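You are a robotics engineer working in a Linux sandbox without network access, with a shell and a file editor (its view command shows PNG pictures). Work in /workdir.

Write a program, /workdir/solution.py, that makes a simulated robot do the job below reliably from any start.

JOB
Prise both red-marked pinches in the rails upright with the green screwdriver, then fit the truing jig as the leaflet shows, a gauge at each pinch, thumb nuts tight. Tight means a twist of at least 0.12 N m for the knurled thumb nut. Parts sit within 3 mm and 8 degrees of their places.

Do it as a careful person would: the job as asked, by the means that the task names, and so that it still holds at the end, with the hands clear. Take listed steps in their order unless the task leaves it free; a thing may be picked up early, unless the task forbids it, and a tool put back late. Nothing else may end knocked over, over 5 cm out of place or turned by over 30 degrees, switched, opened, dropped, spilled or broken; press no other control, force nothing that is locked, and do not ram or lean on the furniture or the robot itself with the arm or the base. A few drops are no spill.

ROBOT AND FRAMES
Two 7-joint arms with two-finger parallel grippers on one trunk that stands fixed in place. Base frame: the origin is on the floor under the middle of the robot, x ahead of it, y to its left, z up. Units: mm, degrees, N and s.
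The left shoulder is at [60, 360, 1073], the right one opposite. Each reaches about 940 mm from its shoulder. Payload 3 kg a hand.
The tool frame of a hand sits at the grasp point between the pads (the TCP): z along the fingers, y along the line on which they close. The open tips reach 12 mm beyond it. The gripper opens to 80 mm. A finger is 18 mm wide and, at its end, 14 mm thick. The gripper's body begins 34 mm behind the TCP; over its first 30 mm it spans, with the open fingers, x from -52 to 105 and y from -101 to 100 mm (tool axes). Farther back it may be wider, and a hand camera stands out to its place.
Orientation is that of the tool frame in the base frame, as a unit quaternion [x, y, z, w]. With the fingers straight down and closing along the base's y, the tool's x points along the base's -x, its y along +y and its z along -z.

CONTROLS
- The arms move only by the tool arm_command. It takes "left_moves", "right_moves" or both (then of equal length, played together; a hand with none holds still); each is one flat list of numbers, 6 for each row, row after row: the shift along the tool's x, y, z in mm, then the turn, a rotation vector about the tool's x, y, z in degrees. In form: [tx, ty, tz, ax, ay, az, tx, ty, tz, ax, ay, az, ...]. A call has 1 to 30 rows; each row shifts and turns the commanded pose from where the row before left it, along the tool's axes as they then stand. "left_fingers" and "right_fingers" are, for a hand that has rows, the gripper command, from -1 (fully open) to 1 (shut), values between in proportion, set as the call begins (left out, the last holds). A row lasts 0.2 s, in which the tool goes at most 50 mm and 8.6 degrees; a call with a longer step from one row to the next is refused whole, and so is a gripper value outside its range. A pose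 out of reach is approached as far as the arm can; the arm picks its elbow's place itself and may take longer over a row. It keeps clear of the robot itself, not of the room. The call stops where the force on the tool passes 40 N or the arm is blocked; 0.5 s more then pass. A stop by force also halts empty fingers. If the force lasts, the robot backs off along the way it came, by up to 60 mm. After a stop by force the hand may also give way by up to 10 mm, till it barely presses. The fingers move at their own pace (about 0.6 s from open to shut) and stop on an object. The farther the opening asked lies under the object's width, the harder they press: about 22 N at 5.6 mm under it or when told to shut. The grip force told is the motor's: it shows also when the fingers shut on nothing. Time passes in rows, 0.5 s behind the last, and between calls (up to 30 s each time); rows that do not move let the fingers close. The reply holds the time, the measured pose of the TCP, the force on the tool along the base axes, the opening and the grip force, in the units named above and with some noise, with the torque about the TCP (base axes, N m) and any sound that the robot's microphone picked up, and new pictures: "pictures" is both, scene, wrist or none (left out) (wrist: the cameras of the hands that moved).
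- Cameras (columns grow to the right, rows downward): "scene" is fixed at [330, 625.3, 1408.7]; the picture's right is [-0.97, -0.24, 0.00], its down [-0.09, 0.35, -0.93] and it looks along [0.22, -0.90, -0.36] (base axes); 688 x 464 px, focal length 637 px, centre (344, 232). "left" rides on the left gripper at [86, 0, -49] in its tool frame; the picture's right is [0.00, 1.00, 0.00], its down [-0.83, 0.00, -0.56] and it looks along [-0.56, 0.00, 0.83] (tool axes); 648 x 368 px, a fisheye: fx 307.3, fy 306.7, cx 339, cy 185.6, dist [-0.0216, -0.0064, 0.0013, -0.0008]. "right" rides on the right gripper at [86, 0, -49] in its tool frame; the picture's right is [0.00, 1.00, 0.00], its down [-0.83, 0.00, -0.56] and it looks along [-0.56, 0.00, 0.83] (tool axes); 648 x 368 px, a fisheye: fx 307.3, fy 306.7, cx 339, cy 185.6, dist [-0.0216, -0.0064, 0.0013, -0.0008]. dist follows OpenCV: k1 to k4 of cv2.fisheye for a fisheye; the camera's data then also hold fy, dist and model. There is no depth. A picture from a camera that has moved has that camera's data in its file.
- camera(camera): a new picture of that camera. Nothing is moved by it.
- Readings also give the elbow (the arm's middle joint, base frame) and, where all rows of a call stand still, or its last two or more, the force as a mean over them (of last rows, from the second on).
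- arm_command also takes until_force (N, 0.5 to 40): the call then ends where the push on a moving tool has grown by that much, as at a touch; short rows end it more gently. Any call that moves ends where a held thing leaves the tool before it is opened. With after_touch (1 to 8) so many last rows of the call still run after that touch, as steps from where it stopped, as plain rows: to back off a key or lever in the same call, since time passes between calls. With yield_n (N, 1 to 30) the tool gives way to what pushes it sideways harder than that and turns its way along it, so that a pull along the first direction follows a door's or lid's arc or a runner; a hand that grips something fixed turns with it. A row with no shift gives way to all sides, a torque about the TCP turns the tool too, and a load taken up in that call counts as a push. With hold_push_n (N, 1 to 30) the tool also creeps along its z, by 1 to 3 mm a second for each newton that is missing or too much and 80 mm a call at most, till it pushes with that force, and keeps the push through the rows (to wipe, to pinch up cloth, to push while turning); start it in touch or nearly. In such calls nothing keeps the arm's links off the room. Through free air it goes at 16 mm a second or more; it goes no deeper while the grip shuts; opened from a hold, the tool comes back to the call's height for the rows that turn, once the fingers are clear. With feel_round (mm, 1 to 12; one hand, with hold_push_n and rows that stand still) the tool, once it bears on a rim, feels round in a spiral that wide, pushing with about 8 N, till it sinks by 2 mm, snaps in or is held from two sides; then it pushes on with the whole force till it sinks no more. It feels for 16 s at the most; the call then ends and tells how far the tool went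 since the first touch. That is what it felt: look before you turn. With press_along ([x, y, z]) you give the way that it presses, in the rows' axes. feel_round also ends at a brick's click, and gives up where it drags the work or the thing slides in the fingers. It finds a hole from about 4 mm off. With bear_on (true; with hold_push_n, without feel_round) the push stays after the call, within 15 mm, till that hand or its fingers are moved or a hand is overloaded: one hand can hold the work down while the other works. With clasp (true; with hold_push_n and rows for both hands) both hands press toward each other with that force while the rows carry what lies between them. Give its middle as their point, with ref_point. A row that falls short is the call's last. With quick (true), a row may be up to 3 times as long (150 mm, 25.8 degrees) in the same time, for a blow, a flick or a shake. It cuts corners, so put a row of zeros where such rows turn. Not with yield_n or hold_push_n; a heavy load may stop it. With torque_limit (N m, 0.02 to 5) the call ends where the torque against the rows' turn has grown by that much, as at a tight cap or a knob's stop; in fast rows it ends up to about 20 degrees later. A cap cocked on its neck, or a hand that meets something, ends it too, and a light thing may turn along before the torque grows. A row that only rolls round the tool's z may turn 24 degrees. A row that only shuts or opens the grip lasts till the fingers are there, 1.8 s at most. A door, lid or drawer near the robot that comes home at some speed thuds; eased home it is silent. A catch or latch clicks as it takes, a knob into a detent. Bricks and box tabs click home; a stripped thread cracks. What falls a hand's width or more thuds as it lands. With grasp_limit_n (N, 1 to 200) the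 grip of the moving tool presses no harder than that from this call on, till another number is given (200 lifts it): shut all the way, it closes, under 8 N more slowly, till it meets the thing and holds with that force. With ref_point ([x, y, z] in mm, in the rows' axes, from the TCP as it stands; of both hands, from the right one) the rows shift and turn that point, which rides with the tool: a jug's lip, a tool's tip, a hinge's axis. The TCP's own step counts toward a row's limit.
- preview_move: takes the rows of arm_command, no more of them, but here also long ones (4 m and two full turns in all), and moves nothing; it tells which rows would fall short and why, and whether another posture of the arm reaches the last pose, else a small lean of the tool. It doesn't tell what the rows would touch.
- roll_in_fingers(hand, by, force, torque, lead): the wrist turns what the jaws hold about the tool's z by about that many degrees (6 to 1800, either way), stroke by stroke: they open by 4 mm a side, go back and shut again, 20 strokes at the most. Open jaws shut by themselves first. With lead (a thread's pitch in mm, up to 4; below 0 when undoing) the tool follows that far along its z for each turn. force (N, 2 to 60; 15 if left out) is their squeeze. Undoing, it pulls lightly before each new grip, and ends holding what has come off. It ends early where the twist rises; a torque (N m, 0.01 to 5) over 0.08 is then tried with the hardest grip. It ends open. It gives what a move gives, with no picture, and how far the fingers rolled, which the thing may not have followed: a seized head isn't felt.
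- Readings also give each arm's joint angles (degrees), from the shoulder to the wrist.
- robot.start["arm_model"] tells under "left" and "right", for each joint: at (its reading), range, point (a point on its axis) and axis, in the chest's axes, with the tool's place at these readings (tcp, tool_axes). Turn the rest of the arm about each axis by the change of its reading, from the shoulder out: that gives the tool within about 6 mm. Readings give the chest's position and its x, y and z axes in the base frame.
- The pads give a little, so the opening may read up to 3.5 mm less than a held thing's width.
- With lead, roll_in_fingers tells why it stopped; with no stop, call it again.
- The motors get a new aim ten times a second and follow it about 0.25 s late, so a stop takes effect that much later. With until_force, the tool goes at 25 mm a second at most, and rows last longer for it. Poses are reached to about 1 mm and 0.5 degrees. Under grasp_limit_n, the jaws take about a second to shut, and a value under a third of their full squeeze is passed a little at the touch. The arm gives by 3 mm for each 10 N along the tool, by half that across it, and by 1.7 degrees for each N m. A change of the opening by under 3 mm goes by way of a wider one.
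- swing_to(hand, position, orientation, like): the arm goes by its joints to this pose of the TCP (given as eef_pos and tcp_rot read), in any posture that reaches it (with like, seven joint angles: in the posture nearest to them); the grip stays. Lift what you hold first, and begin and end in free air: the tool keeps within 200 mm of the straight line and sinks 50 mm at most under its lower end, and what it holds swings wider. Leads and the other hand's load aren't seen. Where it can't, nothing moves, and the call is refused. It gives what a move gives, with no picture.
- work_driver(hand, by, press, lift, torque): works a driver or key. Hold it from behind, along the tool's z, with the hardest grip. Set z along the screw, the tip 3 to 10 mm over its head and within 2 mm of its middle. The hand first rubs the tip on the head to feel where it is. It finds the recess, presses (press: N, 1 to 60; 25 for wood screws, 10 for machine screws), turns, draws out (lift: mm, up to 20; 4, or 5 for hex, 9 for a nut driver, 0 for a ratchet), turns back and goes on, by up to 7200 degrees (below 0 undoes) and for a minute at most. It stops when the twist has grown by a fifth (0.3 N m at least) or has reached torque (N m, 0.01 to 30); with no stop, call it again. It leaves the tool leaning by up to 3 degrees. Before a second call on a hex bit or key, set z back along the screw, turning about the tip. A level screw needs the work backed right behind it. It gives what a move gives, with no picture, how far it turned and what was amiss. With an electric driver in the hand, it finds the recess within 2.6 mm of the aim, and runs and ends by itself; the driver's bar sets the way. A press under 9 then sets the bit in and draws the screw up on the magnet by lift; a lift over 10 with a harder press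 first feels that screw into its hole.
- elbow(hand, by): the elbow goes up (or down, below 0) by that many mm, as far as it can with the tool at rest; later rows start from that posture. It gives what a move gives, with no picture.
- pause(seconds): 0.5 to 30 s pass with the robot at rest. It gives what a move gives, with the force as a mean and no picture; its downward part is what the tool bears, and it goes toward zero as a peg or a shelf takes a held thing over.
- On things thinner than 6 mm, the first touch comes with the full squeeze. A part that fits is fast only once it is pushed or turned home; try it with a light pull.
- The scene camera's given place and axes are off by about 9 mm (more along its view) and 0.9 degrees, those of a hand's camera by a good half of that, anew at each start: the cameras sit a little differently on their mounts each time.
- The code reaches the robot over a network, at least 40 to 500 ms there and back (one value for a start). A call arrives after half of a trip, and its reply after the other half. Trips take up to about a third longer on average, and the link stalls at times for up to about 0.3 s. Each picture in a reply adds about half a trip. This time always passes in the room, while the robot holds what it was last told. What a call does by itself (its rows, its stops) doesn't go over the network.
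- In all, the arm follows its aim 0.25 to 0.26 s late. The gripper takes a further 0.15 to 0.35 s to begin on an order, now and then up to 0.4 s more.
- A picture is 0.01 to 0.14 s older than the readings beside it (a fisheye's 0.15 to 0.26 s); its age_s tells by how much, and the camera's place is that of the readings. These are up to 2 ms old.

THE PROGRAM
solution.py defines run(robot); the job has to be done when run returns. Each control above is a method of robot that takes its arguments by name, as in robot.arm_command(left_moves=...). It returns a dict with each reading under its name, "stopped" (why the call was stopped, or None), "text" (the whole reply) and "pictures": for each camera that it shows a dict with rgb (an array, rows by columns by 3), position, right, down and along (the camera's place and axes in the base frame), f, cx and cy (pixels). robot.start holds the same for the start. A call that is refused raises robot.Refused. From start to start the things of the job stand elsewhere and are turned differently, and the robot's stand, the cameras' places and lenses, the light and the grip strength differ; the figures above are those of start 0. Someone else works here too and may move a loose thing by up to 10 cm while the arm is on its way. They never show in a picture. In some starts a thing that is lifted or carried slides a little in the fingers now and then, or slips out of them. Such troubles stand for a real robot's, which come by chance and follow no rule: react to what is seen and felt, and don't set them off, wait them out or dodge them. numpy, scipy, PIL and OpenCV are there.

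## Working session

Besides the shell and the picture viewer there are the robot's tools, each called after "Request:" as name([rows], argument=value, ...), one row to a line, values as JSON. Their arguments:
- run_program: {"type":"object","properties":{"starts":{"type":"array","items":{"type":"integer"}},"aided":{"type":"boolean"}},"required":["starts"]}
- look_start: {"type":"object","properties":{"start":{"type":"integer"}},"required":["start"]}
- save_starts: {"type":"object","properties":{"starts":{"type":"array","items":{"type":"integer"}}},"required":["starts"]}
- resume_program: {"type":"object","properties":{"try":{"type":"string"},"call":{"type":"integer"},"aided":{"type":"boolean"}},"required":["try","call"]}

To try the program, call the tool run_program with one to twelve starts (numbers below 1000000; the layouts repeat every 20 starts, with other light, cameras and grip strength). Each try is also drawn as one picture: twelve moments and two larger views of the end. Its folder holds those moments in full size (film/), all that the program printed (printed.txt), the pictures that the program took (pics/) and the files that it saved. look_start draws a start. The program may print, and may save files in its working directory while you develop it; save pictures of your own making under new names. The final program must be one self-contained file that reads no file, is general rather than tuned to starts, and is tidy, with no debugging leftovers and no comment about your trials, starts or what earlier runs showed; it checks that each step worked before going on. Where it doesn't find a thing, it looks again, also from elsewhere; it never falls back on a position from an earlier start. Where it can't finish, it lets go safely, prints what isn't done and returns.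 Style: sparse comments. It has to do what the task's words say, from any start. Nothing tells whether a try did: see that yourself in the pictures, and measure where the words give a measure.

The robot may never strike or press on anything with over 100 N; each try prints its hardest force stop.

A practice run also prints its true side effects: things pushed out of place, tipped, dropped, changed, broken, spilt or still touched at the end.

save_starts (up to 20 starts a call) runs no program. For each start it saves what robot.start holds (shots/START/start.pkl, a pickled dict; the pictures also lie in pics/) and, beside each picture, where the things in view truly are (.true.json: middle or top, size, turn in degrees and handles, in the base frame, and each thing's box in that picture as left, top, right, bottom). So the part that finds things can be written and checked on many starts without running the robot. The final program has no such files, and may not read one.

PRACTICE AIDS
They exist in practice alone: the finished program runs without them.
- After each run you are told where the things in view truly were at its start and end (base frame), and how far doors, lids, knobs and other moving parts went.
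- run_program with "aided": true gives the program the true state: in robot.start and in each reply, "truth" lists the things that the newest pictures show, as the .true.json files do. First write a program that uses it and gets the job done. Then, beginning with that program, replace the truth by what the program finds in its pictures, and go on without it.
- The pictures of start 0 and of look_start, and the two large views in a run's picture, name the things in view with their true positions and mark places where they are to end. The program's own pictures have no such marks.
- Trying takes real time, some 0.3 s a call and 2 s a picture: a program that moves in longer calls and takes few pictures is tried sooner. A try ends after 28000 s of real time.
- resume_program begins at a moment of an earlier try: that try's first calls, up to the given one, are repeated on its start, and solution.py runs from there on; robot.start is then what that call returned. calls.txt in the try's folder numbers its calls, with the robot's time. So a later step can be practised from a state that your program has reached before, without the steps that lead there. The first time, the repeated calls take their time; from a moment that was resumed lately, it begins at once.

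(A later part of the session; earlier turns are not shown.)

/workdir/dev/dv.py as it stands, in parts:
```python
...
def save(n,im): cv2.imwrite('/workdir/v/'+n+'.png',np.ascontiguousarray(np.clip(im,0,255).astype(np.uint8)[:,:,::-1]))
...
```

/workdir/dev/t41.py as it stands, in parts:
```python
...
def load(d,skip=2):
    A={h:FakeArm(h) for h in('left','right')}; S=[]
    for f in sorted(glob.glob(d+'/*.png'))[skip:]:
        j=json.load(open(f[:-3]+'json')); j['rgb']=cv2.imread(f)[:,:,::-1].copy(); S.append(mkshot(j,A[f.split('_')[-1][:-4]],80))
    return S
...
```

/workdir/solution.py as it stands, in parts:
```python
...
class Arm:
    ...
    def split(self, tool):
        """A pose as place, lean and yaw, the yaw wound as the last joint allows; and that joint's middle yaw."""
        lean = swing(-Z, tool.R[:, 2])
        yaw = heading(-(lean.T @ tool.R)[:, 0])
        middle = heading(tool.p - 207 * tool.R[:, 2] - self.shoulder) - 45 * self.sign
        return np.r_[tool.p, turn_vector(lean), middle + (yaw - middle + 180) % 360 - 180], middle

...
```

Request:
run_program(starts=[220,222,223,224,225,226,227,228,237,238], aided=false)

```text
start 220: the program ran to its end; ended at 1814 s after 876 calls; force stops 0; side effects: none; picture: runs/033_start220/film.png
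truly, at the start (base frame, mm): groove gauge middle [630.0, -203.0, 979.0], turned -90.0 degrees; groove gauge middle [630.0, -273.0, 979.0], turned -90.0 degrees; spacer middle [507.0, -335.0, 964.0], turned -8.0 degrees; spacer middle [622.0, -327.0, 964.0], turned -18.0 degrees; ball roller middle [564.0, -50.0, 979.0], turned -6.0 degrees; ball roller middle [552.0, -149.0, 973.0], turned -148.0 degrees; spacer middle [624.0, -61.0, 976.0], turned -53.0 degrees; spacer middle [492.0, -183.0, 983.0], turned 177.0 degrees; roller bridge middle [500.0, 1.0, 964.0], turned 147.0 degrees; knurled thumb nut middle [470.0, -234.0, 971.0], turned -50.0 degrees; knurled thumb nut middle [547.0, -338.0, 967.0], turned -14.0 degrees; green flat screwdriver middle [620.0, 225.0, 1070.0], turned 47.0 degrees; near pinched rail middle [588.0, 85.0, 982.0], turned to 18.0 degrees (shut -2.0, open 24.0); far pinched rail middle [592.0, -85.0, 982.0], turned to 18.0 degrees (shut -2.0, open 24.0); jig leaflet middle [785.0, -20.0, 1093.0], turned -90.0 degrees; jig parts board middle [568.0, -238.0, 972.0], turned -90.0 degrees
truly, at the end (base frame, mm): groove gauge middle [590.0, 85.0, 990.0], turned -90.0 degrees; groove gauge middle [590.0, -86.0, 990.0], turned -90.0 degrees; spacer middle [613.0, 0.0, 995.0], turned 36.0 degrees; spacer middle [567.0, 0.0, 995.0], turned -62.0 degrees; ball roller middle [567.0, 0.0, 985.0], turned -58.0 degrees; ball roller middle [613.0, 0.0, 985.0], turned -144.0 degrees; roller bridge middle [589.0, 0.0, 1004.0], turned -91.0 degrees; knurled thumb nut middle [567.0, 0.0, 1016.0], turned -11.0 degrees; knurled thumb nut middle [613.0, 0.0, 1016.0], turned -38.0 degrees; green flat screwdriver middle [621.0, 224.0, 1071.0], turned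 132.0 degrees; jig parts board middle [569.0, -238.0, 972.0], turned -90.0 degrees
truly, parts that move: near pinched rail turns from -2 (shut) to 24 (open) degrees: 18 at the start, -1.3 to 18 on the way, -1.3 at the end; far pinched rail turns from -2 (shut) to 24 (open) degrees: 18 at the start, -0.7 to 18 on the way, -0.7 at the end; top tool cabinet drawer slides from 0 (shut) to 375 (open) mm: 0 at the start, 0 to 0 on the way, 0 at the end; vice jaw slides from 0 (shut) to 80 (open) mm: 0 at the start, 0 to 0 on the way, 0 at the end; second tool cabinet drawer slides from 0 (shut) to 375 (open) mm: 0 at the start, 0 to 0 on the way, 0 at the end; bottom left small parts cabinet drawer slides from 0 (shut) to 125 (open) mm: 0 at the start, 0 to 0 on the way, 0 at the end; vice screw bar turns from 0 (shut) to 200 (open) degrees: 0 at the start, 0 to 0 on the way, 0 at the end; third tool cabinet drawer slides from 0 (shut) to 375 (open) mm: 0 at the start, 0 to 0 on the way, 0 at the end
Done: both pinches are upright and the jig is fitted.

start 222: the program ran to its end; ended at 1557 s after 714 calls; force stops 0; side effects: none; picture: runs/033_start222/film.png
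truly, at the start (base frame, mm): groove gauge middle [617.0, -326.0, 979.0], turned -89.0 degrees; groove gauge middle [690.0, -422.0, 973.0], turned -43.0 degrees; spacer middle [509.0, -164.0, 964.0], turned 108.0 degrees; spacer middle [654.0, -128.0, 964.0], turned 114.0 degrees; ball roller middle [621.0, -30.0, 977.0], turned -61.0 degrees; ball roller middle [502.0, -66.0, 965.0], turned 26.0 degrees; spacer middle [461.0, -226.0, 964.0], turned -110.0 degrees; spacer middle [598.0, -439.0, 964.0], turned -25.0 degrees; roller bridge middle [507.0, 29.0, 964.0], turned -121.0 degrees; knurled thumb nut middle [562.0, -357.0, 986.0], turned 34.0 degrees; knurled thumb nut middle [578.0, -397.0, 986.0], turned -89.0 degrees; green flat screwdriver middle [620.0, 125.0, 1070.0], turned 47.0 degrees; near pinched rail middle [588.0, -15.0, 982.0], turned to 18.0 degrees (shut -2.0, open 24.0); jig parts board middle [556.0, -362.0, 972.0], turned -89.0 degrees; jig leaflet middle [784.0, -132.0, 1093.0], turned -91.0 degrees; far pinched rail middle [592.0, -185.0, 982.0], turned to 18.0 degrees (shut -2.0, open 24.0)
truly, at the end (base frame, mm): groove gauge middle [590.0, -15.0, 990.0], turned -89.0 degrees; groove gauge middle [590.0, -184.0, 990.0], turned 90.0 degrees; spacer middle [613.0, -100.0, 976.0], turned 110.0 degrees; ball roller middle [613.0, -100.0, 985.0], turned -61.0 degrees; ball roller middle [567.0, -100.0, 985.0], turned 41.0 degrees; roller bridge middle [590.0, -100.0, 1004.0], turned -90.0 degrees; knurled thumb nut middle [567.0, -100.0, 1016.0], turned -100.0 degrees; knurled thumb nut middle [613.0, -100.0, 1016.0], turned 158.0 degrees; vice jaw middle [358.0, 500.0, 970.0], slid to 0.0 (shut 0.0, open 80.0); vice screw bar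 middle [283.0, 500.0, 946.0], turned to 0.0 degrees (shut 0.0, open 200.0); jig parts board middle [556.0, -362.0, 972.0], turned -89.0 degrees; green flat screwdriver middle [621.0, 126.0, 1070.0], turned 3.0 degrees
truly, parts that move: near pinched rail turns from -2 (shut) to 24 (open) degrees: 18 at the start, -1.5 to 18 on the way, -1.5 at the end; far pinched rail turns from -2 (shut) to 24 (open) degrees: 18 at the start, -0.6 to 18 on the way, -0.6 at the end; top tool cabinet drawer slides from 0 (shut) to 375 (open) mm: 0 at the start, 0 to 0 on the way, 0 at the end; vice jaw slides from 0 (shut) to 80 (open) mm: 0 at the start, 0 to 0 on the way, 0 at the end; vice screw bar turns from 0 (shut) to 200 (open) degrees: 0 at the start, 0 to 0 on the way, 0 at the end; second tool cabinet drawer slides from 0 (shut) to 375 (open) mm: 0 at the start, 0 to 0 on the way, 0 at the end; bottom third small parts cabinet drawer slides from 0 (shut) to 125 (open) mm: 0 at the start, 0 to 0 on the way, 0 at the end; third tool cabinet drawer slides from 0 (shut) to 375 (open) mm: 0 at the start, 0 to 0 on the way, 0 at the end
Done: both pinches are upright and the jig is fitted.

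start 223: the program ran to its end; ended at 2162 s after 1024 calls; force stops 1, the hardest at 40 N; side effects: none; picture: runs/033_start223/film.png
truly, at the start (base frame, mm): groove gauge middle [480.0, -203.0, 979.0], turned -90.0 degrees; groove gauge middle [463.0, -324.0, 973.0], turned -14.0 degrees; spacer middle [315.0, 142.0, 964.0], turned 31.0 degrees; spacer middle [339.0, 23.0, 964.0], turned -169.0 degrees; ball roller middle [375.0, 103.0, 965.0], turned 26.0 degrees; ball roller middle [467.0, 39.0, 979.0], turned -94.0 degrees; spacer middle [514.0, -199.0, 964.0], turned -94.0 degrees; spacer middle [323.0, -314.0, 964.0], turned 146.0 degrees; roller bridge middle [405.0, 244.0, 964.0], turned 5.0 degrees; knurled thumb nut middle [376.0, -144.0, 967.0], turned 117.0 degrees; knurled thumb nut middle [403.0, -319.0, 967.0], turned -151.0 degrees; green flat screwdriver middle [470.0, 225.0, 1070.0], turned 47.0 degrees; jig parts board middle [418.0, -238.0, 972.0], turned -90.0 degrees; far pinched rail middle [442.0, -85.0, 982.0], turned to 18.0 degrees (shut -2.0, open 24.0); jig leaflet middle [635.0, -20.0, 1093.0], turned -90.0 degrees; near pinched rail middle [438.0, 85.0, 982.0], turned to 18.0 degrees (shut -2.0, open 24.0)
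truly, at the end (base frame, mm): groove gauge middle [440.0, 86.0, 990.0], turned -90.0 degrees; groove gauge middle [440.0, -85.0, 990.0], turned -90.0 degrees; ball roller middle [463.0, 0.0, 985.0], turned 43.0 degrees; ball roller middle [417.0, 0.0, 985.0], turned -137.0 degrees; spacer middle [417.0, 0.0, 995.0], turned -94.0 degrees; roller bridge middle [439.0, 0.0, 1004.0], turned 89.0 degrees; knurled thumb nut middle [417.0, 0.0, 1016.0], turned -7.0 degrees; knurled thumb nut middle [463.0, 0.0, 1016.0], turned -152.0 degrees; green flat screwdriver middle [469.0, 225.0, 1070.0], turned -27.0 degrees; jig parts board middle [418.0, -238.0, 972.0], turned -90.0 degrees; vice jaw middle [208.0, 600.0, 970.0], slid to 0.0 (shut 0.0, open 80.0)
truly, parts that move: far pinched rail turns from -2 (shut) to 24 (open) degrees: 18 at the start, -1.2 to 18 on the way, -1.2 at the end; near pinched rail turns from -2 (shut) to 24 (open) degrees: 18 at the start, -1.4 to 18 on the way, -1.4 at the end; top tool cabinet drawer slides from 0 (shut) to 375 (open) mm: 0 at the start, 0 to 0 on the way, 0 at the end; bottom left small parts cabinet drawer slides from 0 (shut) to 125 (open) mm: 0 at the start, 0 to 0 on the way, 0 at the end; vice jaw slides from 0 (shut) to 80 (open) mm: 0 at the start, 0 to 0 on the way, 0 at the end; vice screw bar turns from 0 (shut) to 200 (open) degrees: 0 at the start, 0 to 0 on the way, 0 at the end; second tool cabinet drawer slides from 0 (shut) to 375 (open) mm: 0 at the start, 0 to 0 on the way, 0 at the end; third tool cabinet drawer slides from 0 (shut) to 375 (open) mm: 0 at the start, 0 to 0 on the way, 0 at the end
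Done: both pinches are upright and the jig is fitted.

start 224: the program ran to its end; ended at 1631 s after 674 calls; force stops 0; side effects: none; picture: runs/033_start224/film.png
truly, at the start (base frame, mm): groove gauge middle [564.0, -209.0, 979.0], turned -89.0 degrees; groove gauge middle [565.0, -279.0, 979.0], turned -89.0 degrees; spacer middle [580.0, -322.0, 964.0], turned 75.0 degrees; spacer middle [667.0, -292.0, 964.0], turned -103.0 degrees; ball roller middle [426.0, 125.0, 965.0], turned -116.0 degrees; ball roller middle [448.0, -14.0, 965.0], turned 51.0 degrees; spacer middle [475.0, -96.0, 964.0], turned -54.0 degrees; spacer middle [415.0, -117.0, 964.0], turned 116.0 degrees; roller bridge middle [463.0, 219.0, 964.0], turned 161.0 degrees; knurled thumb nut middle [566.0, -135.0, 979.0], turned -166.0 degrees; knurled thumb nut middle [525.0, -280.0, 986.0], turned -89.0 degrees; green flat screwdriver middle [570.0, 225.0, 1070.0], turned 47.0 degrees; jig parts board middle [503.0, -245.0, 972.0], turned -89.0 degrees; near pinched rail middle [538.0, 85.0, 982.0], turned to 18.0 degrees (shut -2.0, open 24.0); far pinched rail middle [542.0, -85.0, 982.0], turned to 18.0 degrees (shut -2.0, open 24.0); jig leaflet middle [732.0, -29.0, 1093.0], turned -91.0 degrees
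truly, at the end (base frame, mm): groove gauge middle [540.0, 85.0, 990.0], turned -90.0 degrees; groove gauge middle [540.0, -85.0, 990.0], turned -90.0 degrees; spacer middle [517.0, 0.0, 995.0], turned 133.0 degrees; spacer middle [563.0, 0.0, 995.0], turned -147.0 degrees; ball roller middle [563.0, 0.0, 985.0], turned -132.0 degrees; ball roller middle [517.0, 0.0, 985.0], turned 80.0 degrees; spacer middle [517.0, 0.0, 976.0], turned -69.0 degrees; spacer middle [563.0, 0.0, 976.0], turned 114.0 degrees; roller bridge middle [539.0, 0.0, 1004.0], turned 89.0 degrees; knurled thumb nut middle [517.0, 0.0, 1016.0], turned 131.0 degrees; knurled thumb nut middle [563.0, 0.0, 1016.0], turned -160.0 degrees; green flat screwdriver middle [571.0, 225.0, 1071.0], turned -176.0 degrees; jig parts board middle [503.0, -245.0, 972.0], turned -89.0 degrees
truly, parts that move: near pinched rail turns from -2 (shut) to 24 (open) degrees: 18 at the start, -1.3 to 18 on the way, -1.3 at the end; far pinched rail turns from -2 (shut) to 24 (open) degrees: 18 at the start, -1.3 to 18 on the way, -1.3 at the end; top tool cabinet drawer slides from 0 (shut) to 375 (open) mm: 0 at the start, 0 to 0 on the way, 0 at the end; vice jaw slides from 0 (shut) to 80 (open) mm: 0 at the start, 0 to 0 on the way, 0 at the end; bottom left small parts cabinet drawer slides from 0 (shut) to 125 (open) mm: 0 at the start, 0 to 0 on the way, 0 at the end; second tool cabinet drawer slides from 0 (shut) to 375 (open) mm: 0 at the start, 0 to 0 on the way, 0 at the end; bottom right small parts cabinet drawer slides from 0 (shut) to 125 (open) mm: 0 at the start, 0 to 0 on the way, 0 at the end; middle left small parts cabinet drawer slides from 0 (shut) to 125 (open) mm: 0 at the start, 0 to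 0 on the way, 0 at the end
Done: both pinches are upright and the jig is fitted.

start 225: the program ran to its end; ended at 1664 s after 951 calls; force stops 0; side effects: none; picture: runs/033_start225/film.png
truly, at the start (base frame, mm): groove gauge middle [630.0, -203.0, 979.0], turned -90.0 degrees; groove gauge middle [686.0, -329.0, 973.0], turned -111.0 degrees; spacer middle [461.0, -183.0, 964.0], turned 93.0 degrees; spacer middle [671.0, -85.0, 964.0], turned 141.0 degrees; ball roller middle [472.0, -123.0, 965.0], turned 17.0 degrees; ball roller middle [455.0, -320.0, 972.0], turned -164.0 degrees; spacer middle [708.0, -267.0, 964.0], turned 18.0 degrees; spacer middle [544.0, -337.0, 964.0], turned -18.0 degrees; roller bridge middle [519.0, 237.0, 964.0], turned 100.0 degrees; knurled thumb nut middle [570.0, -174.0, 986.0], turned -53.0 degrees; knurled thumb nut middle [590.0, -341.0, 967.0], turned -52.0 degrees; green flat screwdriver middle [620.0, 225.0, 1070.0], turned 47.0 degrees; near pinched rail middle [588.0, 85.0, 982.0], turned to 18.0 degrees (shut -2.0, open 24.0); jig leaflet middle [785.0, -20.0, 1093.0], turned -90.0 degrees; jig parts board middle [568.0, -238.0, 972.0], turned -90.0 degrees; far pinched rail middle [592.0, -85.0, 982.0], turned to 18.0 degrees (shut -2.0, open 24.0)
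truly, at the end (base frame, mm): groove gauge middle [590.0, 85.0, 990.0], turned -90.0 degrees; groove gauge middle [590.0, -86.0, 990.0], turned -90.0 degrees; spacer middle [567.0, 0.0, 976.0], turned 141.0 degrees; ball roller middle [567.0, 0.0, 985.0], turned 32.0 degrees; ball roller middle [613.0, 0.0, 985.0], turned -135.0 degrees; spacer middle [567.0, 0.0, 995.0], turned 19.0 degrees; spacer middle [613.0, 0.0, 995.0], turned 41.0 degrees; roller bridge middle [590.0, 0.0, 1004.0], turned 90.0 degrees; knurled thumb nut middle [567.0, 0.0, 1016.0], turned 166.0 degrees; knurled thumb nut middle [613.0, 0.0, 1016.0], turned -160.0 degrees; green flat screwdriver middle [620.0, 224.0, 1071.0], turned 85.0 degrees; jig parts board middle [567.0, -238.0, 972.0], turned -90.0 degrees
truly, parts that move: near pinched rail turns from -2 (shut) to 24 (open) degrees: 18 at the start, -1 to 18 on the way, -1 at the end; far pinched rail turns from -2 (shut) to 24 (open) degrees: 18 at the start, -1.2 to 18 on the way, -1.2 at the end; top tool cabinet drawer slides from 0 (shut) to 375 (open) mm: 0 at the start, 0 to 0 on the way, 0 at the end; vice jaw slides from 0 (shut) to 80 (open) mm: 0 at the start, 0 to 0 on the way, 0 at the end; second tool cabinet drawer slides from 0 (shut) to 375 (open) mm: 0 at the start, 0 to 0 on the way, 0 at the end; vice screw bar turns from 0 (shut) to 200 (open) degrees: 0 at the start, 0 to 0 on the way, 0 at the end
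Done: both pinches are upright and the jig is fitted.

start 226: the program ran to its end; ended at 1697 s after 827 calls; force stops 0; side effects: none; picture: runs/033_start226/film.png
truly, at the start (base frame, mm): groove gauge middle [480.0, -203.0, 979.0], turned -90.0 degrees; groove gauge middle [591.0, -302.0, 973.0], turned 89.0 degrees; spacer middle [368.0, 156.0, 964.0], turned 143.0 degrees; spacer middle [380.0, -141.0, 964.0], turned 103.0 degrees; ball roller middle [500.0, -100.0, 972.0], turned -109.0 degrees; ball roller middle [499.0, -41.0, 972.0], turned 117.0 degrees; spacer middle [348.0, -342.0, 964.0], turned 159.0 degrees; spacer middle [523.0, -263.0, 964.0], turned 90.0 degrees; roller bridge middle [377.0, 227.0, 964.0], turned -54.0 degrees; knurled thumb nut middle [440.0, -203.0, 986.0], turned -90.0 degrees; knurled thumb nut middle [531.0, -337.0, 967.0], turned 27.0 degrees; green flat screwdriver middle [470.0, 225.0, 1070.0], turned 47.0 degrees; jig leaflet middle [635.0, -20.0, 1093.0], turned -90.0 degrees; near pinched rail middle [438.0, 85.0, 982.0], turned to 18.0 degrees (shut -2.0, open 24.0); far pinched rail middle [442.0, -85.0, 982.0], turned to 18.0 degrees (shut -2.0, open 24.0); jig parts board middle [418.0, -238.0, 972.0], turned -90.0 degrees
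truly, at the end (base frame, mm): groove gauge middle [440.0, 84.0, 990.0], turned -90.0 degrees; groove gauge middle [440.0, -86.0, 990.0], turned 90.0 degrees; spacer middle [417.0, 0.0, 976.0], turned 59.0 degrees; ball roller middle [463.0, 0.0, 985.0], turned -80.0 degrees; ball roller middle [417.0, 0.0, 985.0], turned 104.0 degrees; spacer middle [463.0, 0.0, 995.0], turned 98.0 degrees; spacer middle [417.0, 0.0, 995.0], turned 48.0 degrees; roller bridge middle [440.0, 0.0, 1004.0], turned -90.0 degrees; knurled thumb nut middle [417.0, 0.0, 1016.0], turned 128.0 degrees; knurled thumb nut middle [463.0, 0.0, 1016.0], turned -72.0 degrees; green flat screwdriver middle [470.0, 225.0, 1070.0], turned -2.0 degrees; jig parts board middle [418.0, -238.0, 972.0], turned -90.0 degrees
truly, parts that move: near pinched rail turns from -2 (shut) to 24 (open) degrees: 18 at the start, -1.2 to 18 on the way, -1.2 at the end; far pinched rail turns from -2 (shut) to 24 (open) degrees: 18 at the start, -1.2 to 18 on the way, -1.2 at the end; top tool cabinet drawer slides from 0 (shut) to 375 (open) mm: 0 at the start, 0 to 0 on the way, 0 at the end; second tool cabinet drawer slides from 0 (shut) to 375 (open) mm: 0 at the start, 0 to 0 on the way, 0 at the end; bottom left small parts cabinet drawer slides from 0 (shut) to 125 (open) mm: 0 at the start, 0 to 0 on the way, 0 at the end; vice jaw slides from 0 (shut) to 80 (open) mm: 0 at the start, 0 to 0 on the way, 0 at the end; vice screw bar turns from 0 (shut) to 200 (open) degrees: 0 at the start, 0 to 0 on the way, 0 at the end; bottom right small parts cabinet drawer slides from 0 (shut) to 125 (open) mm: 0 at the start, 0 to 0 on the way, 0 at the end
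Done: both pinches are upright and the jig is fitted.

start 227: the program ran to its end; ended at 1606 s after 811 calls; force stops 0; side effects: none; picture: runs/033_start227/film.png
truly, at the start (base frame, mm): groove gauge middle [562.0, -190.0, 973.0], turned 108.0 degrees; groove gauge middle [515.0, -347.0, 979.0], turned -93.0 degrees; spacer middle [378.0, -76.0, 964.0], turned 31.0 degrees; spacer middle [402.0, -223.0, 964.0], turned 25.0 degrees; ball roller middle [419.0, -26.0, 965.0], turned -163.0 degrees; ball roller middle [612.0, -343.0, 965.0], turned -3.0 degrees; spacer middle [512.0, 35.0, 976.0], turned -48.0 degrees; spacer middle [365.0, -382.0, 964.0], turned -72.0 degrees; roller bridge middle [416.0, 184.0, 964.0], turned 6.0 degrees; knurled thumb nut middle [431.0, -132.0, 971.0], turned -89.0 degrees; knurled thumb nut middle [413.0, -340.0, 986.0], turned -46.0 degrees; green flat screwdriver middle [520.0, 175.0, 1070.0], turned 47.0 degrees; jig parts board middle [454.0, -309.0, 972.0], turned -93.0 degrees; near pinched rail middle [488.0, 35.0, 982.0], turned to 18.0 degrees (shut -2.0, open 24.0); far pinched rail middle [492.0, -135.0, 982.0], turned to 18.0 degrees (shut -2.0, open 24.0); jig leaflet middle [685.0, -70.0, 1093.0], turned -90.0 degrees
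truly, at the end (base frame, mm): groove gauge middle [490.0, 35.0, 990.0], turned 90.0 degrees; groove gauge middle [490.0, -135.0, 989.0], turned -90.0 degrees; spacer middle [467.0, -50.0, 995.0], turned -39.0 degrees; ball roller middle [467.0, -50.0, 985.0], turned -178.0 degrees; ball roller middle [513.0, -50.0, 985.0], turned -92.0 degrees; spacer middle [513.0, -50.0, 995.0], turned -16.0 degrees; roller bridge middle [489.0, -50.0, 1004.0], turned 89.0 degrees; knurled thumb nut middle [467.0, -50.0, 1016.0], turned 94.0 degrees; knurled thumb nut middle [513.0, -50.0, 1016.0], turned -99.0 degrees; green flat screwdriver middle [519.0, 176.0, 1071.0], turned -38.0 degrees; jig parts board middle [454.0, -308.0, 972.0], turned -93.0 degrees; vice jaw middle [258.0, 550.0, 970.0], slid to 0.0 (shut 0.0, open 80.0)
truly, parts that move: near pinched rail turns from -2 (shut) to 24 (open) degrees: 18 at the start, -1.4 to 18 on the way, -1.4 at the end; far pinched rail turns from -2 (shut) to 24 (open) degrees: 18 at the start, -0.4 to 18 on the way, -0.4 at the end; top tool cabinet drawer slides from 0 (shut) to 375 (open) mm: 0 at the start, 0 to 0 on the way, 0 at the end; second tool cabinet drawer slides from 0 (shut) to 375 (open) mm: 0 at the start, 0 to 0 on the way, 0 at the end; bottom left small parts cabinet drawer slides from 0 (shut) to 125 (open) mm: 0 at the start, 0 to 0 on the way, 0 at the end; vice jaw slides from 0 (shut) to 80 (open) mm: 0 at the start, 0 to 0 on the way, 0 at the end; vice screw bar turns from 0 (shut) to 200 (open) degrees: 0 at the start, 0 to 0 on the way, 0 at the end; third tool cabinet drawer slides from 0 (shut) to 375 (open) mm: 0 at the start, 0 to 0 on the way, 0 at the end
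Done: both pinches are upright and the jig is fitted.

start 228: the program ran to its end; ended at 1438 s after 733 calls; force stops 0; side effects: none; picture: runs/033_start228/film.png
truly, at the start (base frame, mm): groove gauge middle [616.0, -216.0, 973.0], turned 95.0 degrees; groove gauge middle [580.0, -273.0, 979.0], turned -90.0 degrees; spacer middle [408.0, -106.0, 964.0], turned 61.0 degrees; spacer middle [509.0, 13.0, 976.0], turned -80.0 degrees; ball roller middle [458.0, 41.0, 965.0], turned -56.0 degrees; ball roller middle [603.0, -143.0, 965.0], turned 172.0 degrees; spacer middle [566.0, -26.0, 976.0], turned -114.0 degrees; spacer middle [645.0, -280.0, 964.0], turned 27.0 degrees; roller bridge middle [424.0, 205.0, 964.0], turned -31.0 degrees; knurled thumb nut middle [521.0, -119.0, 981.0], turned 85.0 degrees; knurled thumb nut middle [502.0, -297.0, 986.0], turned 176.0 degrees; green flat screwdriver middle [570.0, 225.0, 1070.0], turned 47.0 degrees; near pinched rail middle [538.0, 85.0, 982.0], turned to 18.0 degrees (shut -2.0, open 24.0); jig leaflet middle [735.0, -20.0, 1093.0], turned -90.0 degrees; jig parts board middle [518.0, -238.0, 972.0], turned -90.0 degrees; far pinched rail middle [542.0, -85.0, 982.0], turned to 18.0 degrees (shut -2.0, open 24.0)
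truly, at the end (base frame, mm): groove gauge middle [540.0, 85.0, 990.0], turned 90.0 degrees; groove gauge middle [540.0, -86.0, 990.0], turned -90.0 degrees; spacer middle [517.0, 0.0, 995.0], turned 61.0 degrees; spacer middle [518.0, 0.0, 976.0], turned -34.0 degrees; ball roller middle [517.0, 0.0, 985.0], turned -55.0 degrees; ball roller middle [563.0, 0.0, 985.0], turned 180.0 degrees; spacer middle [563.0, 0.0, 995.0], turned 7.0 degrees; roller bridge middle [540.0, 0.0, 1004.0], turned -90.0 degrees; knurled thumb nut middle [517.0, 0.0, 1016.0], turned 50.0 degrees; knurled thumb nut middle [563.0, 0.0, 1016.0], turned 122.0 degrees; green flat screwdriver middle [570.0, 226.0, 1070.0], turned 29.0 degrees; jig parts board middle [518.0, -238.0, 972.0], turned -90.0 degrees
truly, parts that move: near pinched rail turns from -2 (shut) to 24 (open) degrees: 18 at the start, -1 to 18 on the way, -1 at the end; far pinched rail turns from -2 (shut) to 24 (open) degrees: 18 at the start, -1.4 to 18 on the way, -1.4 at the end; top tool cabinet drawer slides from 0 (shut) to 375 (open) mm: 0 at the start, 0 to 0 on the way, 0 at the end; vice jaw slides from 0 (shut) to 80 (open) mm: 0 at the start, 0 to 0 on the way, 0 at the end; second tool cabinet drawer slides from 0 (shut) to 375 (open) mm: 0 at the start, 0 to 0 on the way, 0 at the end; bottom left small parts cabinet drawer slides from 0 (shut) to 125 (open) mm: 0 at the start, 0 to 0 on the way, 0 at the end; bottom right small parts cabinet drawer slides from 0 (shut) to 125 (open) mm: 0 at the start, 0 to 0 on the way, 0 at the end; middle left small parts cabinet drawer slides from 0 (shut) to 125 (open) mm: 0 at the start, 0 to 0 on the way, 0 at the end
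Done: both pinches are upright and the jig is fitted.

start 237: the program ran to its end; ended at 1660 s after 863 calls; force stops 0; side effects: none; picture: runs/033_start237/film.png
truly, at the start (base frame, mm): groove gauge middle [600.0, -271.0, 973.0], turned -4.0 degrees; groove gauge middle [543.0, -311.0, 973.0], turned -73.0 degrees; spacer middle [355.0, 65.0, 964.0], turned -122.0 degrees; spacer middle [486.0, -258.0, 983.0], turned 155.0 degrees; ball roller middle [359.0, -331.0, 965.0], turned 124.0 degrees; ball roller middle [387.0, -84.0, 974.0], turned 117.0 degrees; spacer middle [458.0, 43.0, 978.0], turned -108.0 degrees; spacer middle [459.0, -16.0, 978.0], turned -124.0 degrees; roller bridge middle [381.0, 172.0, 964.0], turned -83.0 degrees; knurled thumb nut middle [471.0, -125.0, 979.0], turned 38.0 degrees; knurled thumb nut middle [462.0, -333.0, 967.0], turned -61.0 degrees; green flat screwdriver middle [470.0, 225.0, 1070.0], turned 47.0 degrees; jig parts board middle [418.0, -238.0, 972.0], turned -90.0 degrees; near pinched rail middle [438.0, 85.0, 982.0], turned to 18.0 degrees (shut -2.0, open 24.0); jig leaflet middle [635.0, -20.0, 1093.0], turned -90.0 degrees; far pinched rail middle [442.0, -85.0, 982.0], turned to 18.0 degrees (shut -2.0, open 24.0)
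truly, at the end (base frame, mm): groove gauge middle [440.0, 86.0, 990.0], turned 90.0 degrees; groove gauge middle [440.0, -85.0, 990.0], turned -90.0 degrees; spacer middle [417.0, 0.0, 995.0], turned -149.0 degrees; spacer middle [463.0, 0.0, 995.0], turned -175.0 degrees; ball roller middle [463.0, 0.0, 985.0], turned -146.0 degrees; ball roller middle [417.0, 0.0, 985.0], turned 106.0 degrees; spacer middle [417.0, 0.0, 976.0], turned -34.0 degrees; roller bridge middle [440.0, 0.0, 1004.0], turned -90.0 degrees; knurled thumb nut middle [417.0, 0.0, 1016.0], turned 33.0 degrees; knurled thumb nut middle [463.0, 0.0, 1016.0], turned 0.0 degrees; green flat screwdriver middle [471.0, 224.0, 1071.0], turned 171.0 degrees; jig parts board middle [418.0, -238.0, 972.0], turned -90.0 degrees
truly, parts that move: near pinched rail turns from -2 (shut) to 24 (open) degrees: 18 at the start, -1.3 to 18 on the way, -1.3 at the end; far pinched rail turns from -2 (shut) to 24 (open) degrees: 18 at the start, -1.5 to 18 on the way, -1.5 at the end; top tool cabinet drawer slides from 0 (shut) to 375 (open) mm: 0 at the start, 0 to 0 on the way, 0 at the end; bottom left small parts cabinet drawer slides from 0 (shut) to 125 (open) mm: 0 at the start, 0 to 0 on the way, 0 at the end; vice jaw slides from 0 (shut) to 80 (open) mm: 0 at the start, 0 to 0 on the way, 0 at the end; vice screw bar turns from 0 (shut) to 200 (open) degrees: 0 at the start, 0 to 0 on the way, 0 at the end; second tool cabinet drawer slides from 0 (shut) to 375 (open) mm: 0 at the start, 0 to 0 on the way, 0 at the end; bottom right small parts cabinet drawer slides from 0 (shut) to 125 (open) mm: 0 at the start, 0 to 0 on the way, 0 at the end
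Done: both pinches are upright and the jig is fitted.

start 238: the program ran to its end; ended at 1822 s after 831 calls; force stops 0; side effects: none; picture: runs/033_start238/film.png
truly, at the start (base frame, mm): groove gauge middle [496.0, -194.0, 973.0], turned 70.0 degrees; groove gauge middle [524.0, -379.0, 973.0], turned -22.0 degrees; spacer middle [580.0, -328.0, 964.0], turned 25.0 degrees; spacer middle [410.0, -111.0, 976.0], turned 26.0 degrees; ball roller middle [356.0, 68.0, 965.0], turned -116.0 degrees; ball roller middle [440.0, -384.0, 965.0], turned -59.0 degrees; spacer middle [527.0, -284.0, 969.0], turned -93.0 degrees; spacer middle [321.0, -187.0, 964.0], turned 50.0 degrees; roller bridge middle [388.0, 216.0, 964.0], turned 27.0 degrees; knurled thumb nut middle [399.0, -298.0, 986.0], turned -168.0 degrees; knurled thumb nut middle [440.0, -323.0, 986.0], turned -90.0 degrees; green flat screwdriver middle [470.0, 175.0, 1070.0], turned 47.0 degrees; jig leaflet middle [635.0, -70.0, 1093.0], turned -90.0 degrees; near pinched rail middle [438.0, 35.0, 982.0], turned to 18.0 degrees (shut -2.0, open 24.0); jig parts board middle [418.0, -288.0, 972.0], turned -90.0 degrees; far pinched rail middle [442.0, -135.0, 982.0], turned to 18.0 degrees (shut -2.0, open 24.0)
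truly, at the end (base frame, mm): groove gauge middle [440.0, 35.0, 990.0], turned 90.0 degrees; groove gauge middle [440.0, -135.0, 990.0], turned -90.0 degrees; spacer middle [463.0, -50.0, 995.0], turned 5.0 degrees; spacer middle [417.0, -50.0, 976.0], turned 42.0 degrees; ball roller middle [417.0, -50.0, 985.0], turned -132.0 degrees; ball roller middle [463.0, -50.0, 985.0], turned 34.0 degrees; spacer middle [417.0, -50.0, 995.0], turned 67.0 degrees; roller bridge middle [440.0, -50.0, 1004.0], turned 90.0 degrees; knurled thumb nut middle [417.0, -50.0, 1016.0], turned 3.0 degrees; knurled thumb nut middle [463.0, -50.0, 1016.0], turned -60.0 degrees; green flat screwdriver middle [470.0, 176.0, 1071.0], turned -97.0 degrees; jig parts board middle [418.0, -288.0, 972.0], turned -90.0 degrees
truly, parts that move: near pinched rail turns from -2 (shut) to 24 (open) degrees: 18 at the start, -1.4 to 18 on the way, -1.4 at the end; far pinched rail turns from -2 (shut) to 24 (open) degrees: 18 at the start, -1.5 to 18 on the way, -1.5 at the end; top tool cabinet drawer slides from 0 (shut) to 375 (open) mm: 0 at the start, 0 to 0 on the way, 0 at the end; bottom left small parts cabinet drawer slides from 0 (shut) to 125 (open) mm: 0 at the start, 0 to 0 on the way, 0 at the end; vice jaw slides from 0 (shut) to 80 (open) mm: 0 at the start, 0 to 0 on the way, 0 at the end; second tool cabinet drawer slides from 0 (shut) to 375 (open) mm: 0 at the start, 0 to 0 on the way, 0 at the end; bottom right small parts cabinet drawer slides from 0 (shut) to 125 (open) mm: 0 at the start, 0 to 0 on the way, 0 at the end; middle left small parts cabinet drawer slides from 0 (shut) to 125 (open) mm: 0 at the start, 0 to 0 on the way, 0 at the end
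Done: both pinches are upright and the jig is fitted.
```

```bash
cd /workdir; md5sum solution.py runs/033_start220/solution.py; cat runs/033_start*/printed.txt | sort | uniq -c; awk '{print $4}' runs/033_start223/calls.txt | sort | uniq -c; grep -h -i -c "stop\|left the" runs/033_start*/calls.txt | tr '\n' ' '; ls runs/033_start222/pics | tail -4; cat runs/033_start222/pics/$(ls runs/033_start222/pics | grep json | tail -1) | head -c 600; python3 - <<'EOF'
from PIL import Image, ImageDraw
import glob
S=[220,222,223,224,225,226,227,228,237,238]
W=Image.new('RGB',(648*3,368*4))
for i,s in enumerate(S):
    f=sorted(glob.glob(f'/workdir/runs/033_start{s}/pics/*.png'),key=lambda p:int(p.split('/')[-1].split('_')[0]))
    im=Image.open(f[-5]).convert('RGB'); ImageDraw.Draw(im).text((5,5),str(s),fill=(255,255,0))
    W.paste(im,(i%3*648,i//3*368))
W.save('/workdir/v/end033.png')
EOF
```

```text
bb6b8f15fc1211eb1a994bb5b61526bb  solution.py
bb6b8f15fc1211eb1a994bb5b61526bb  runs/033_start220/solution.py
     10 Done: both pinches are upright and the jig is fitted.
    573 arm_command
    178 camera
     34 elbow
    225 preview_move
      4 roll_in_fingers
     10 swing_to
0 0 0 0 0 0 0 0 0 0 767_right.json
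767_right.png
770_right.json
770_right.png
{"position": [675.3, -184.8, 1118.7], "right": [-0.4945, -0.8691, 0.0035], "down": [-0.6687, 0.383, 0.6374], "along": [-0.5553, 0.3129, -0.7706], "f": 307.3, "cx": 339.0, "cy": 185.6, "fy": 306.7, "dist": [-0.0216, -0.0064, 0.0013, -0.0008], "model": "fisheye", "age_s": 0.178}
```

View /workdir/v/end033.png

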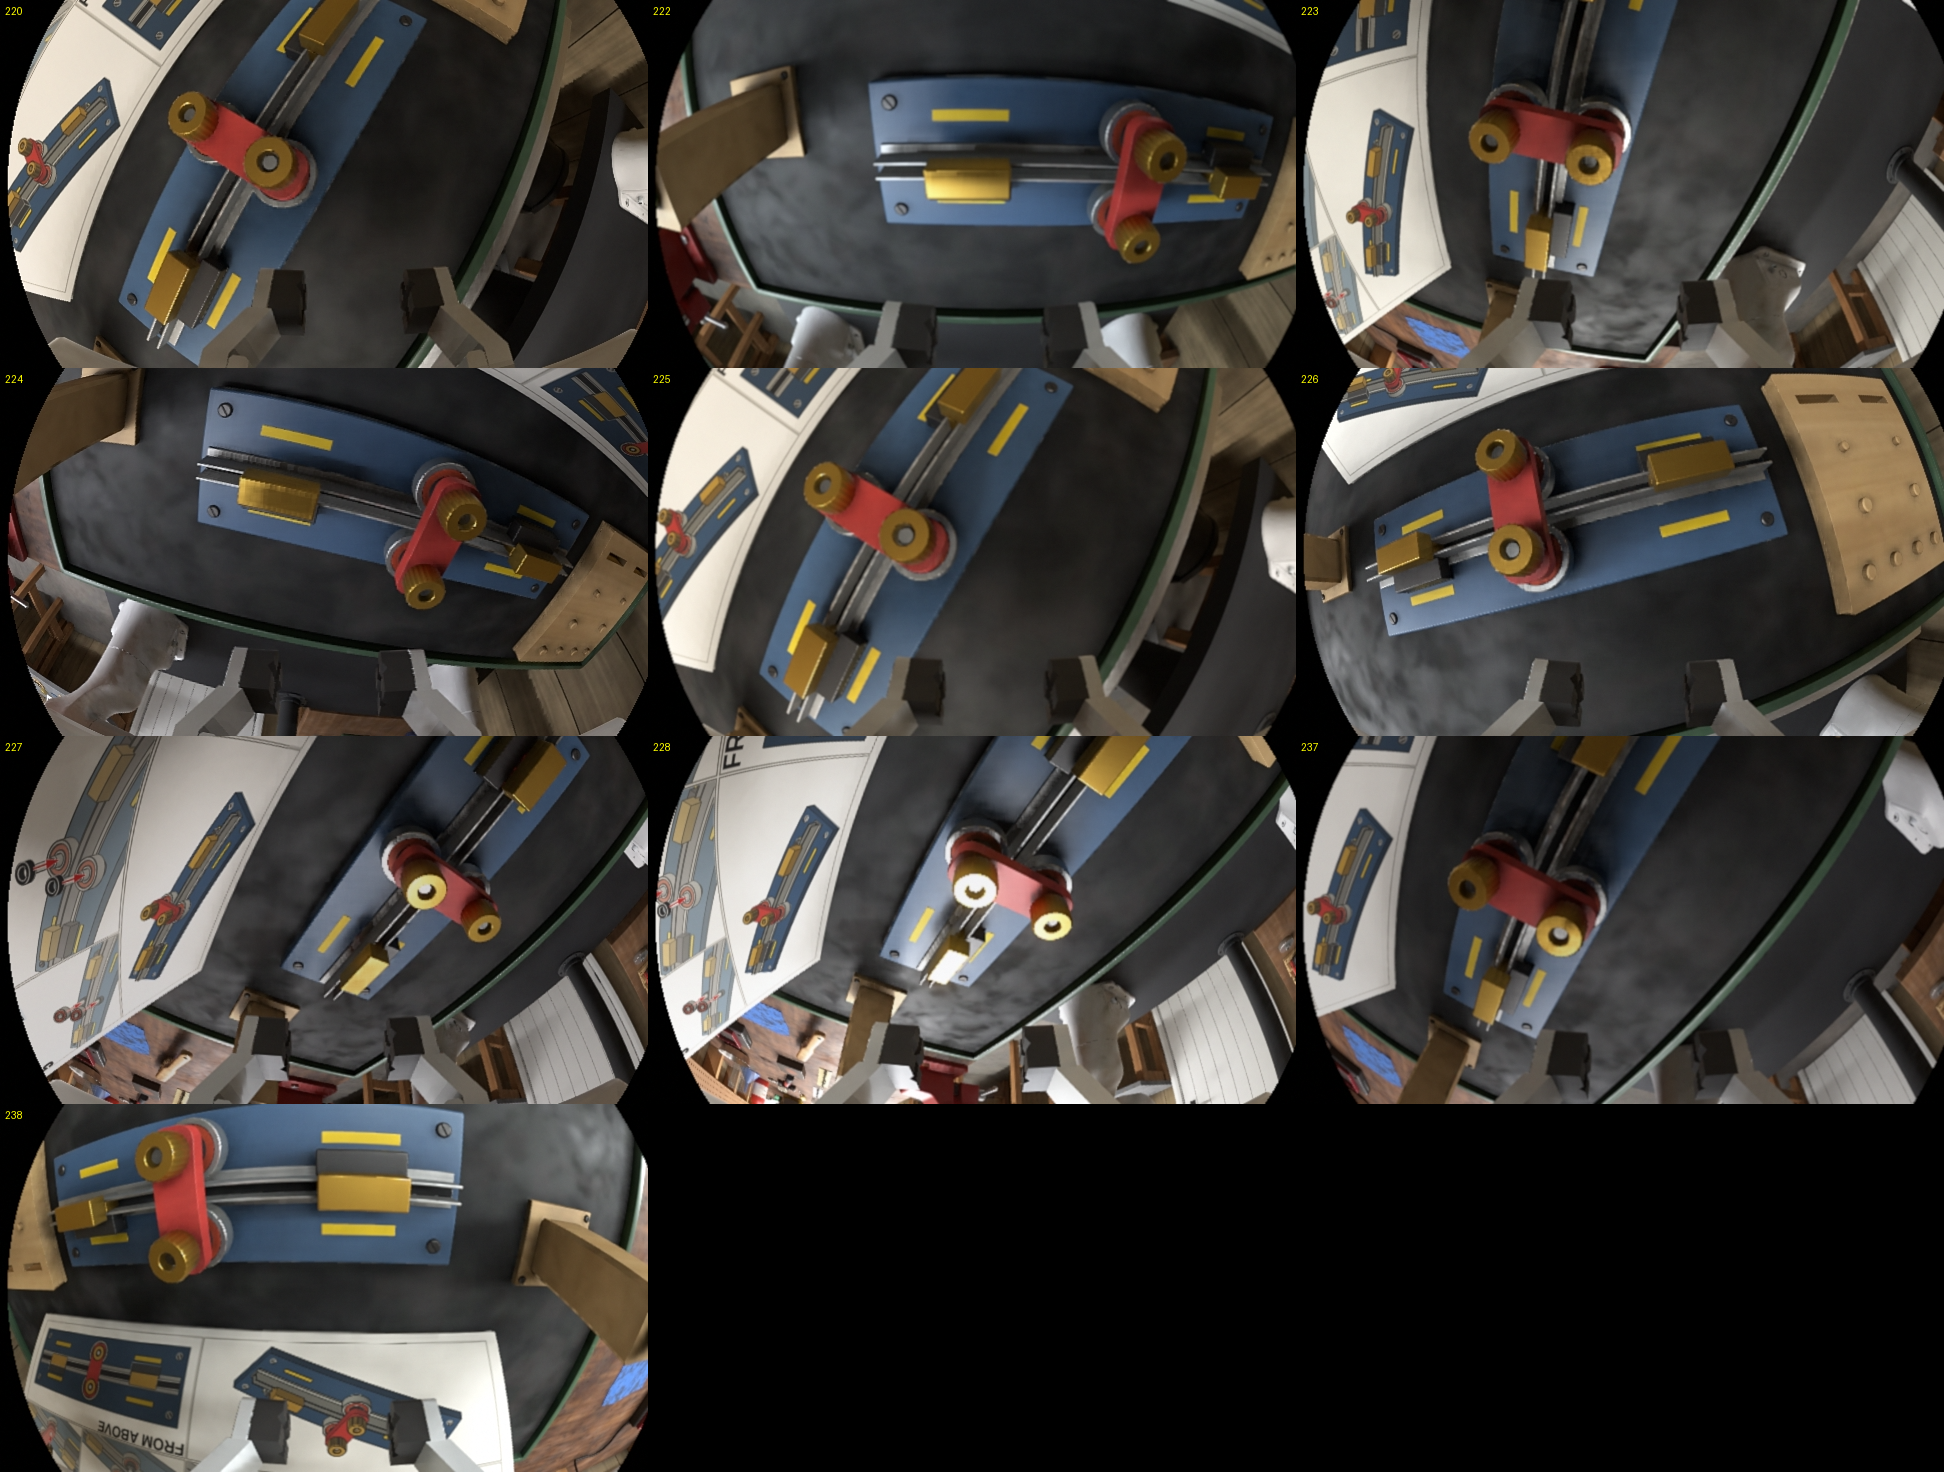

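View /workdir/runs/033_start223/film.png

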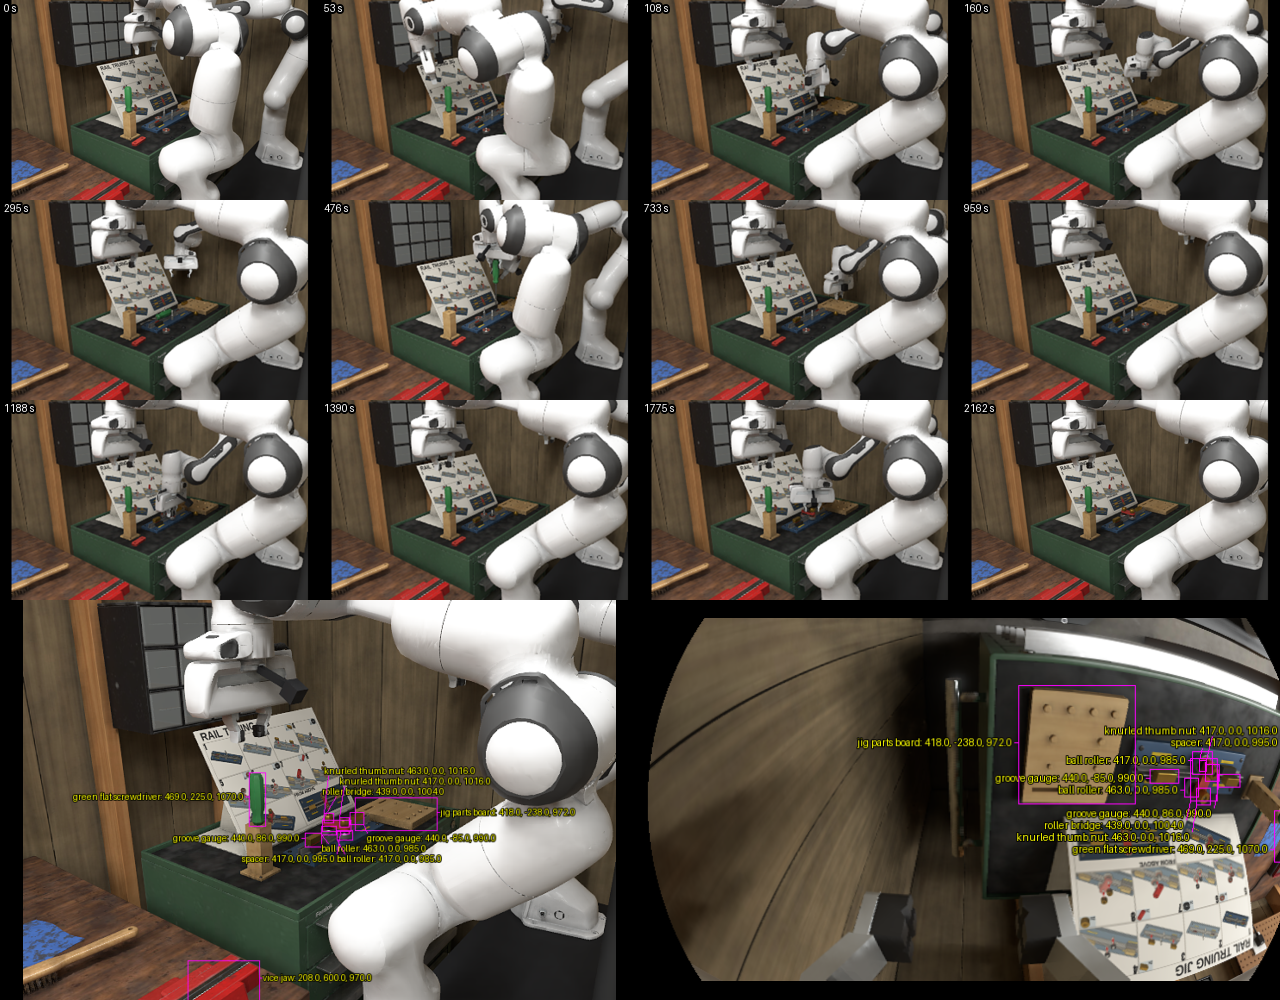

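```bash
cd /workdir; cat > dev/slips.py <<'EOF'
import sys, glob, json, cv2, numpy as np
def pics(d):
    return sorted((f for f in glob.glob(d+'/pics/*.png') if 'scene' not in f), key=lambda p:int(p.split('/')[-1].split('_')[0]))
def crop(f):
    c=json.load(open(f[:-4]+'.json')); im=cv2.imread(f)
    x,y=int(round(c['cx'])),int(round(c['cy']))
    return im[255:368, x-110:x+110], c
rows=[]
for d in sorted(glob.glob('runs/%s_start*'%sys.argv[1])):
    P=pics(d); line=''; T=[]
    for f in P:
        im,c=crop(f); slant=np.degrees(np.arccos(-c['along'][2]))
        ch='l' if 'left' in f else 'r'
        line+= '|' if slant<14 else ch.upper() if slant>50 else ch
        T.append(cv2.resize(im,(44,23),interpolation=cv2.INTER_AREA))
    print(d[-3:],len(P),line)
    T=T[30:]; T+=[np.zeros_like(T[0])]*(-len(T)%44)
    sheet=np.vstack([np.hstack(T[i:i+44]) for i in range(0,len(T),44)])
    head=np.zeros((14,sheet.shape[1],3),np.uint8); cv2.putText(head,d[-3:],(2,12),0,0.45,(0,255,255))
    rows+=[head,sheet]
cv2.imwrite('v/slips%s.png'%sys.argv[1],np.vstack(rows))
EOF
python3 dev/slips.py 033
```

```text
220 152 lrrllllL|l|ll||||llrrrR|r|||rr|r|||RRRRRRlll||||rrr||rrr|rrrrr|||||rllllllrrrrrrr|rrrrrr|rrr|rrr|rrrrrrrrrrrrrr||rrl|llllrr|r||r|||r||R||rrrr||rrrr|llrr
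222 128 lrrllllL|l|ll||l|rrrR|r||||||r|||||rrrRRRRRRlll|||rrrrrrrrrrrrrrrrrrrrrrrrrrrrrrrrrrrr|rrrrrrrr|rrrrrrrrrrrrrrrrrrrrrrrrrrrrr||r
223 180 lrrllllL|llll||||||rrrR|r||||r|rr||rrrllll||||l||||||||||lllRRRRRRRRRlll||rrrrrrrrrrrrr|rrrrr||rllllllrr|rr||||rrrrllllll||rrrrr|rrrrrrrrrrr|r|r|r|rrrrLLrr||Rl|llllr|rrrrrrrrrrllrr
224 120 lrrllllL|lll|||||llrrrR|r||||||r|||RRRRRRlll|||rrrr||rrrrrr|rrrrrrrrrrr|rrrrllllllrrrrrr||rrrrl|llllllllrrrrrrrrrrrrllrr
225 137 lrrllllL|l|ll||||llrrrR|r|||rr|r|||RRRRRRlll||||rrr||rrrrrrrrrrrr|rrr||r|rrr|||rrr||rrRr|rrLLr|||rrrrrrrrrrrr|l|llllrrrrrrrrrrLLrLLr|llrr
226 137 lrrllllL|llll||||||rrrR|r||||r|rr||RRRRRRlll||rrrrrrr|rrrrrrrrrrrrrrl|llllrrrrrrrrr|rrr|rrrrrrrrrr||rrrr||Rlll|l|lRrrrrrrr|rrrrrrrrr|llrr
227 149 lrrllllL|lll|||||llrrrR|r||||||||||RRRRRRlllr|rrrrrrrrrrrrrrrr|rrrrr|rr|rrrrr|||rr|rrr|||rrr|||rrrrrrrrrrrrrrrrrrrrrrrrl|ll|llllrr|rrr|rrrrrrrrrrrrrr
228 127 lrrllllL|l|ll||||llrrrR|r||||||r|||RRRRRRlll||||rr|rrrr||rrrrrr|rrrr||rrrrr|rrrrr|rrrrrrrrrrr|rrrr||rrrrl|llllrr|rrrrr|rrrrllrr
237 140 lrrllllL|llll||||||rrrR|r||||r|rr||RRRRRRlll||||Rr|rrrrrrrrrrrrrrrrrr|rr|rrrrrr|lrrrrrrrrr|r|rrrrr|rrrrllllllr|rrrrl|llllrrrrr|rrrr|rrrrllrr
238 141 lrrllllL|llll||||llrrrR|r||||||rr||rrrRRRRRRlll||rrrrrrrrrrrrrrrr|rr|rrrrr|llllllllllr|rrr||r|r||rrrrrr|rr||rrrrrrrr||lrrrrrrr|rrrrr|rrrrrrrr
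```

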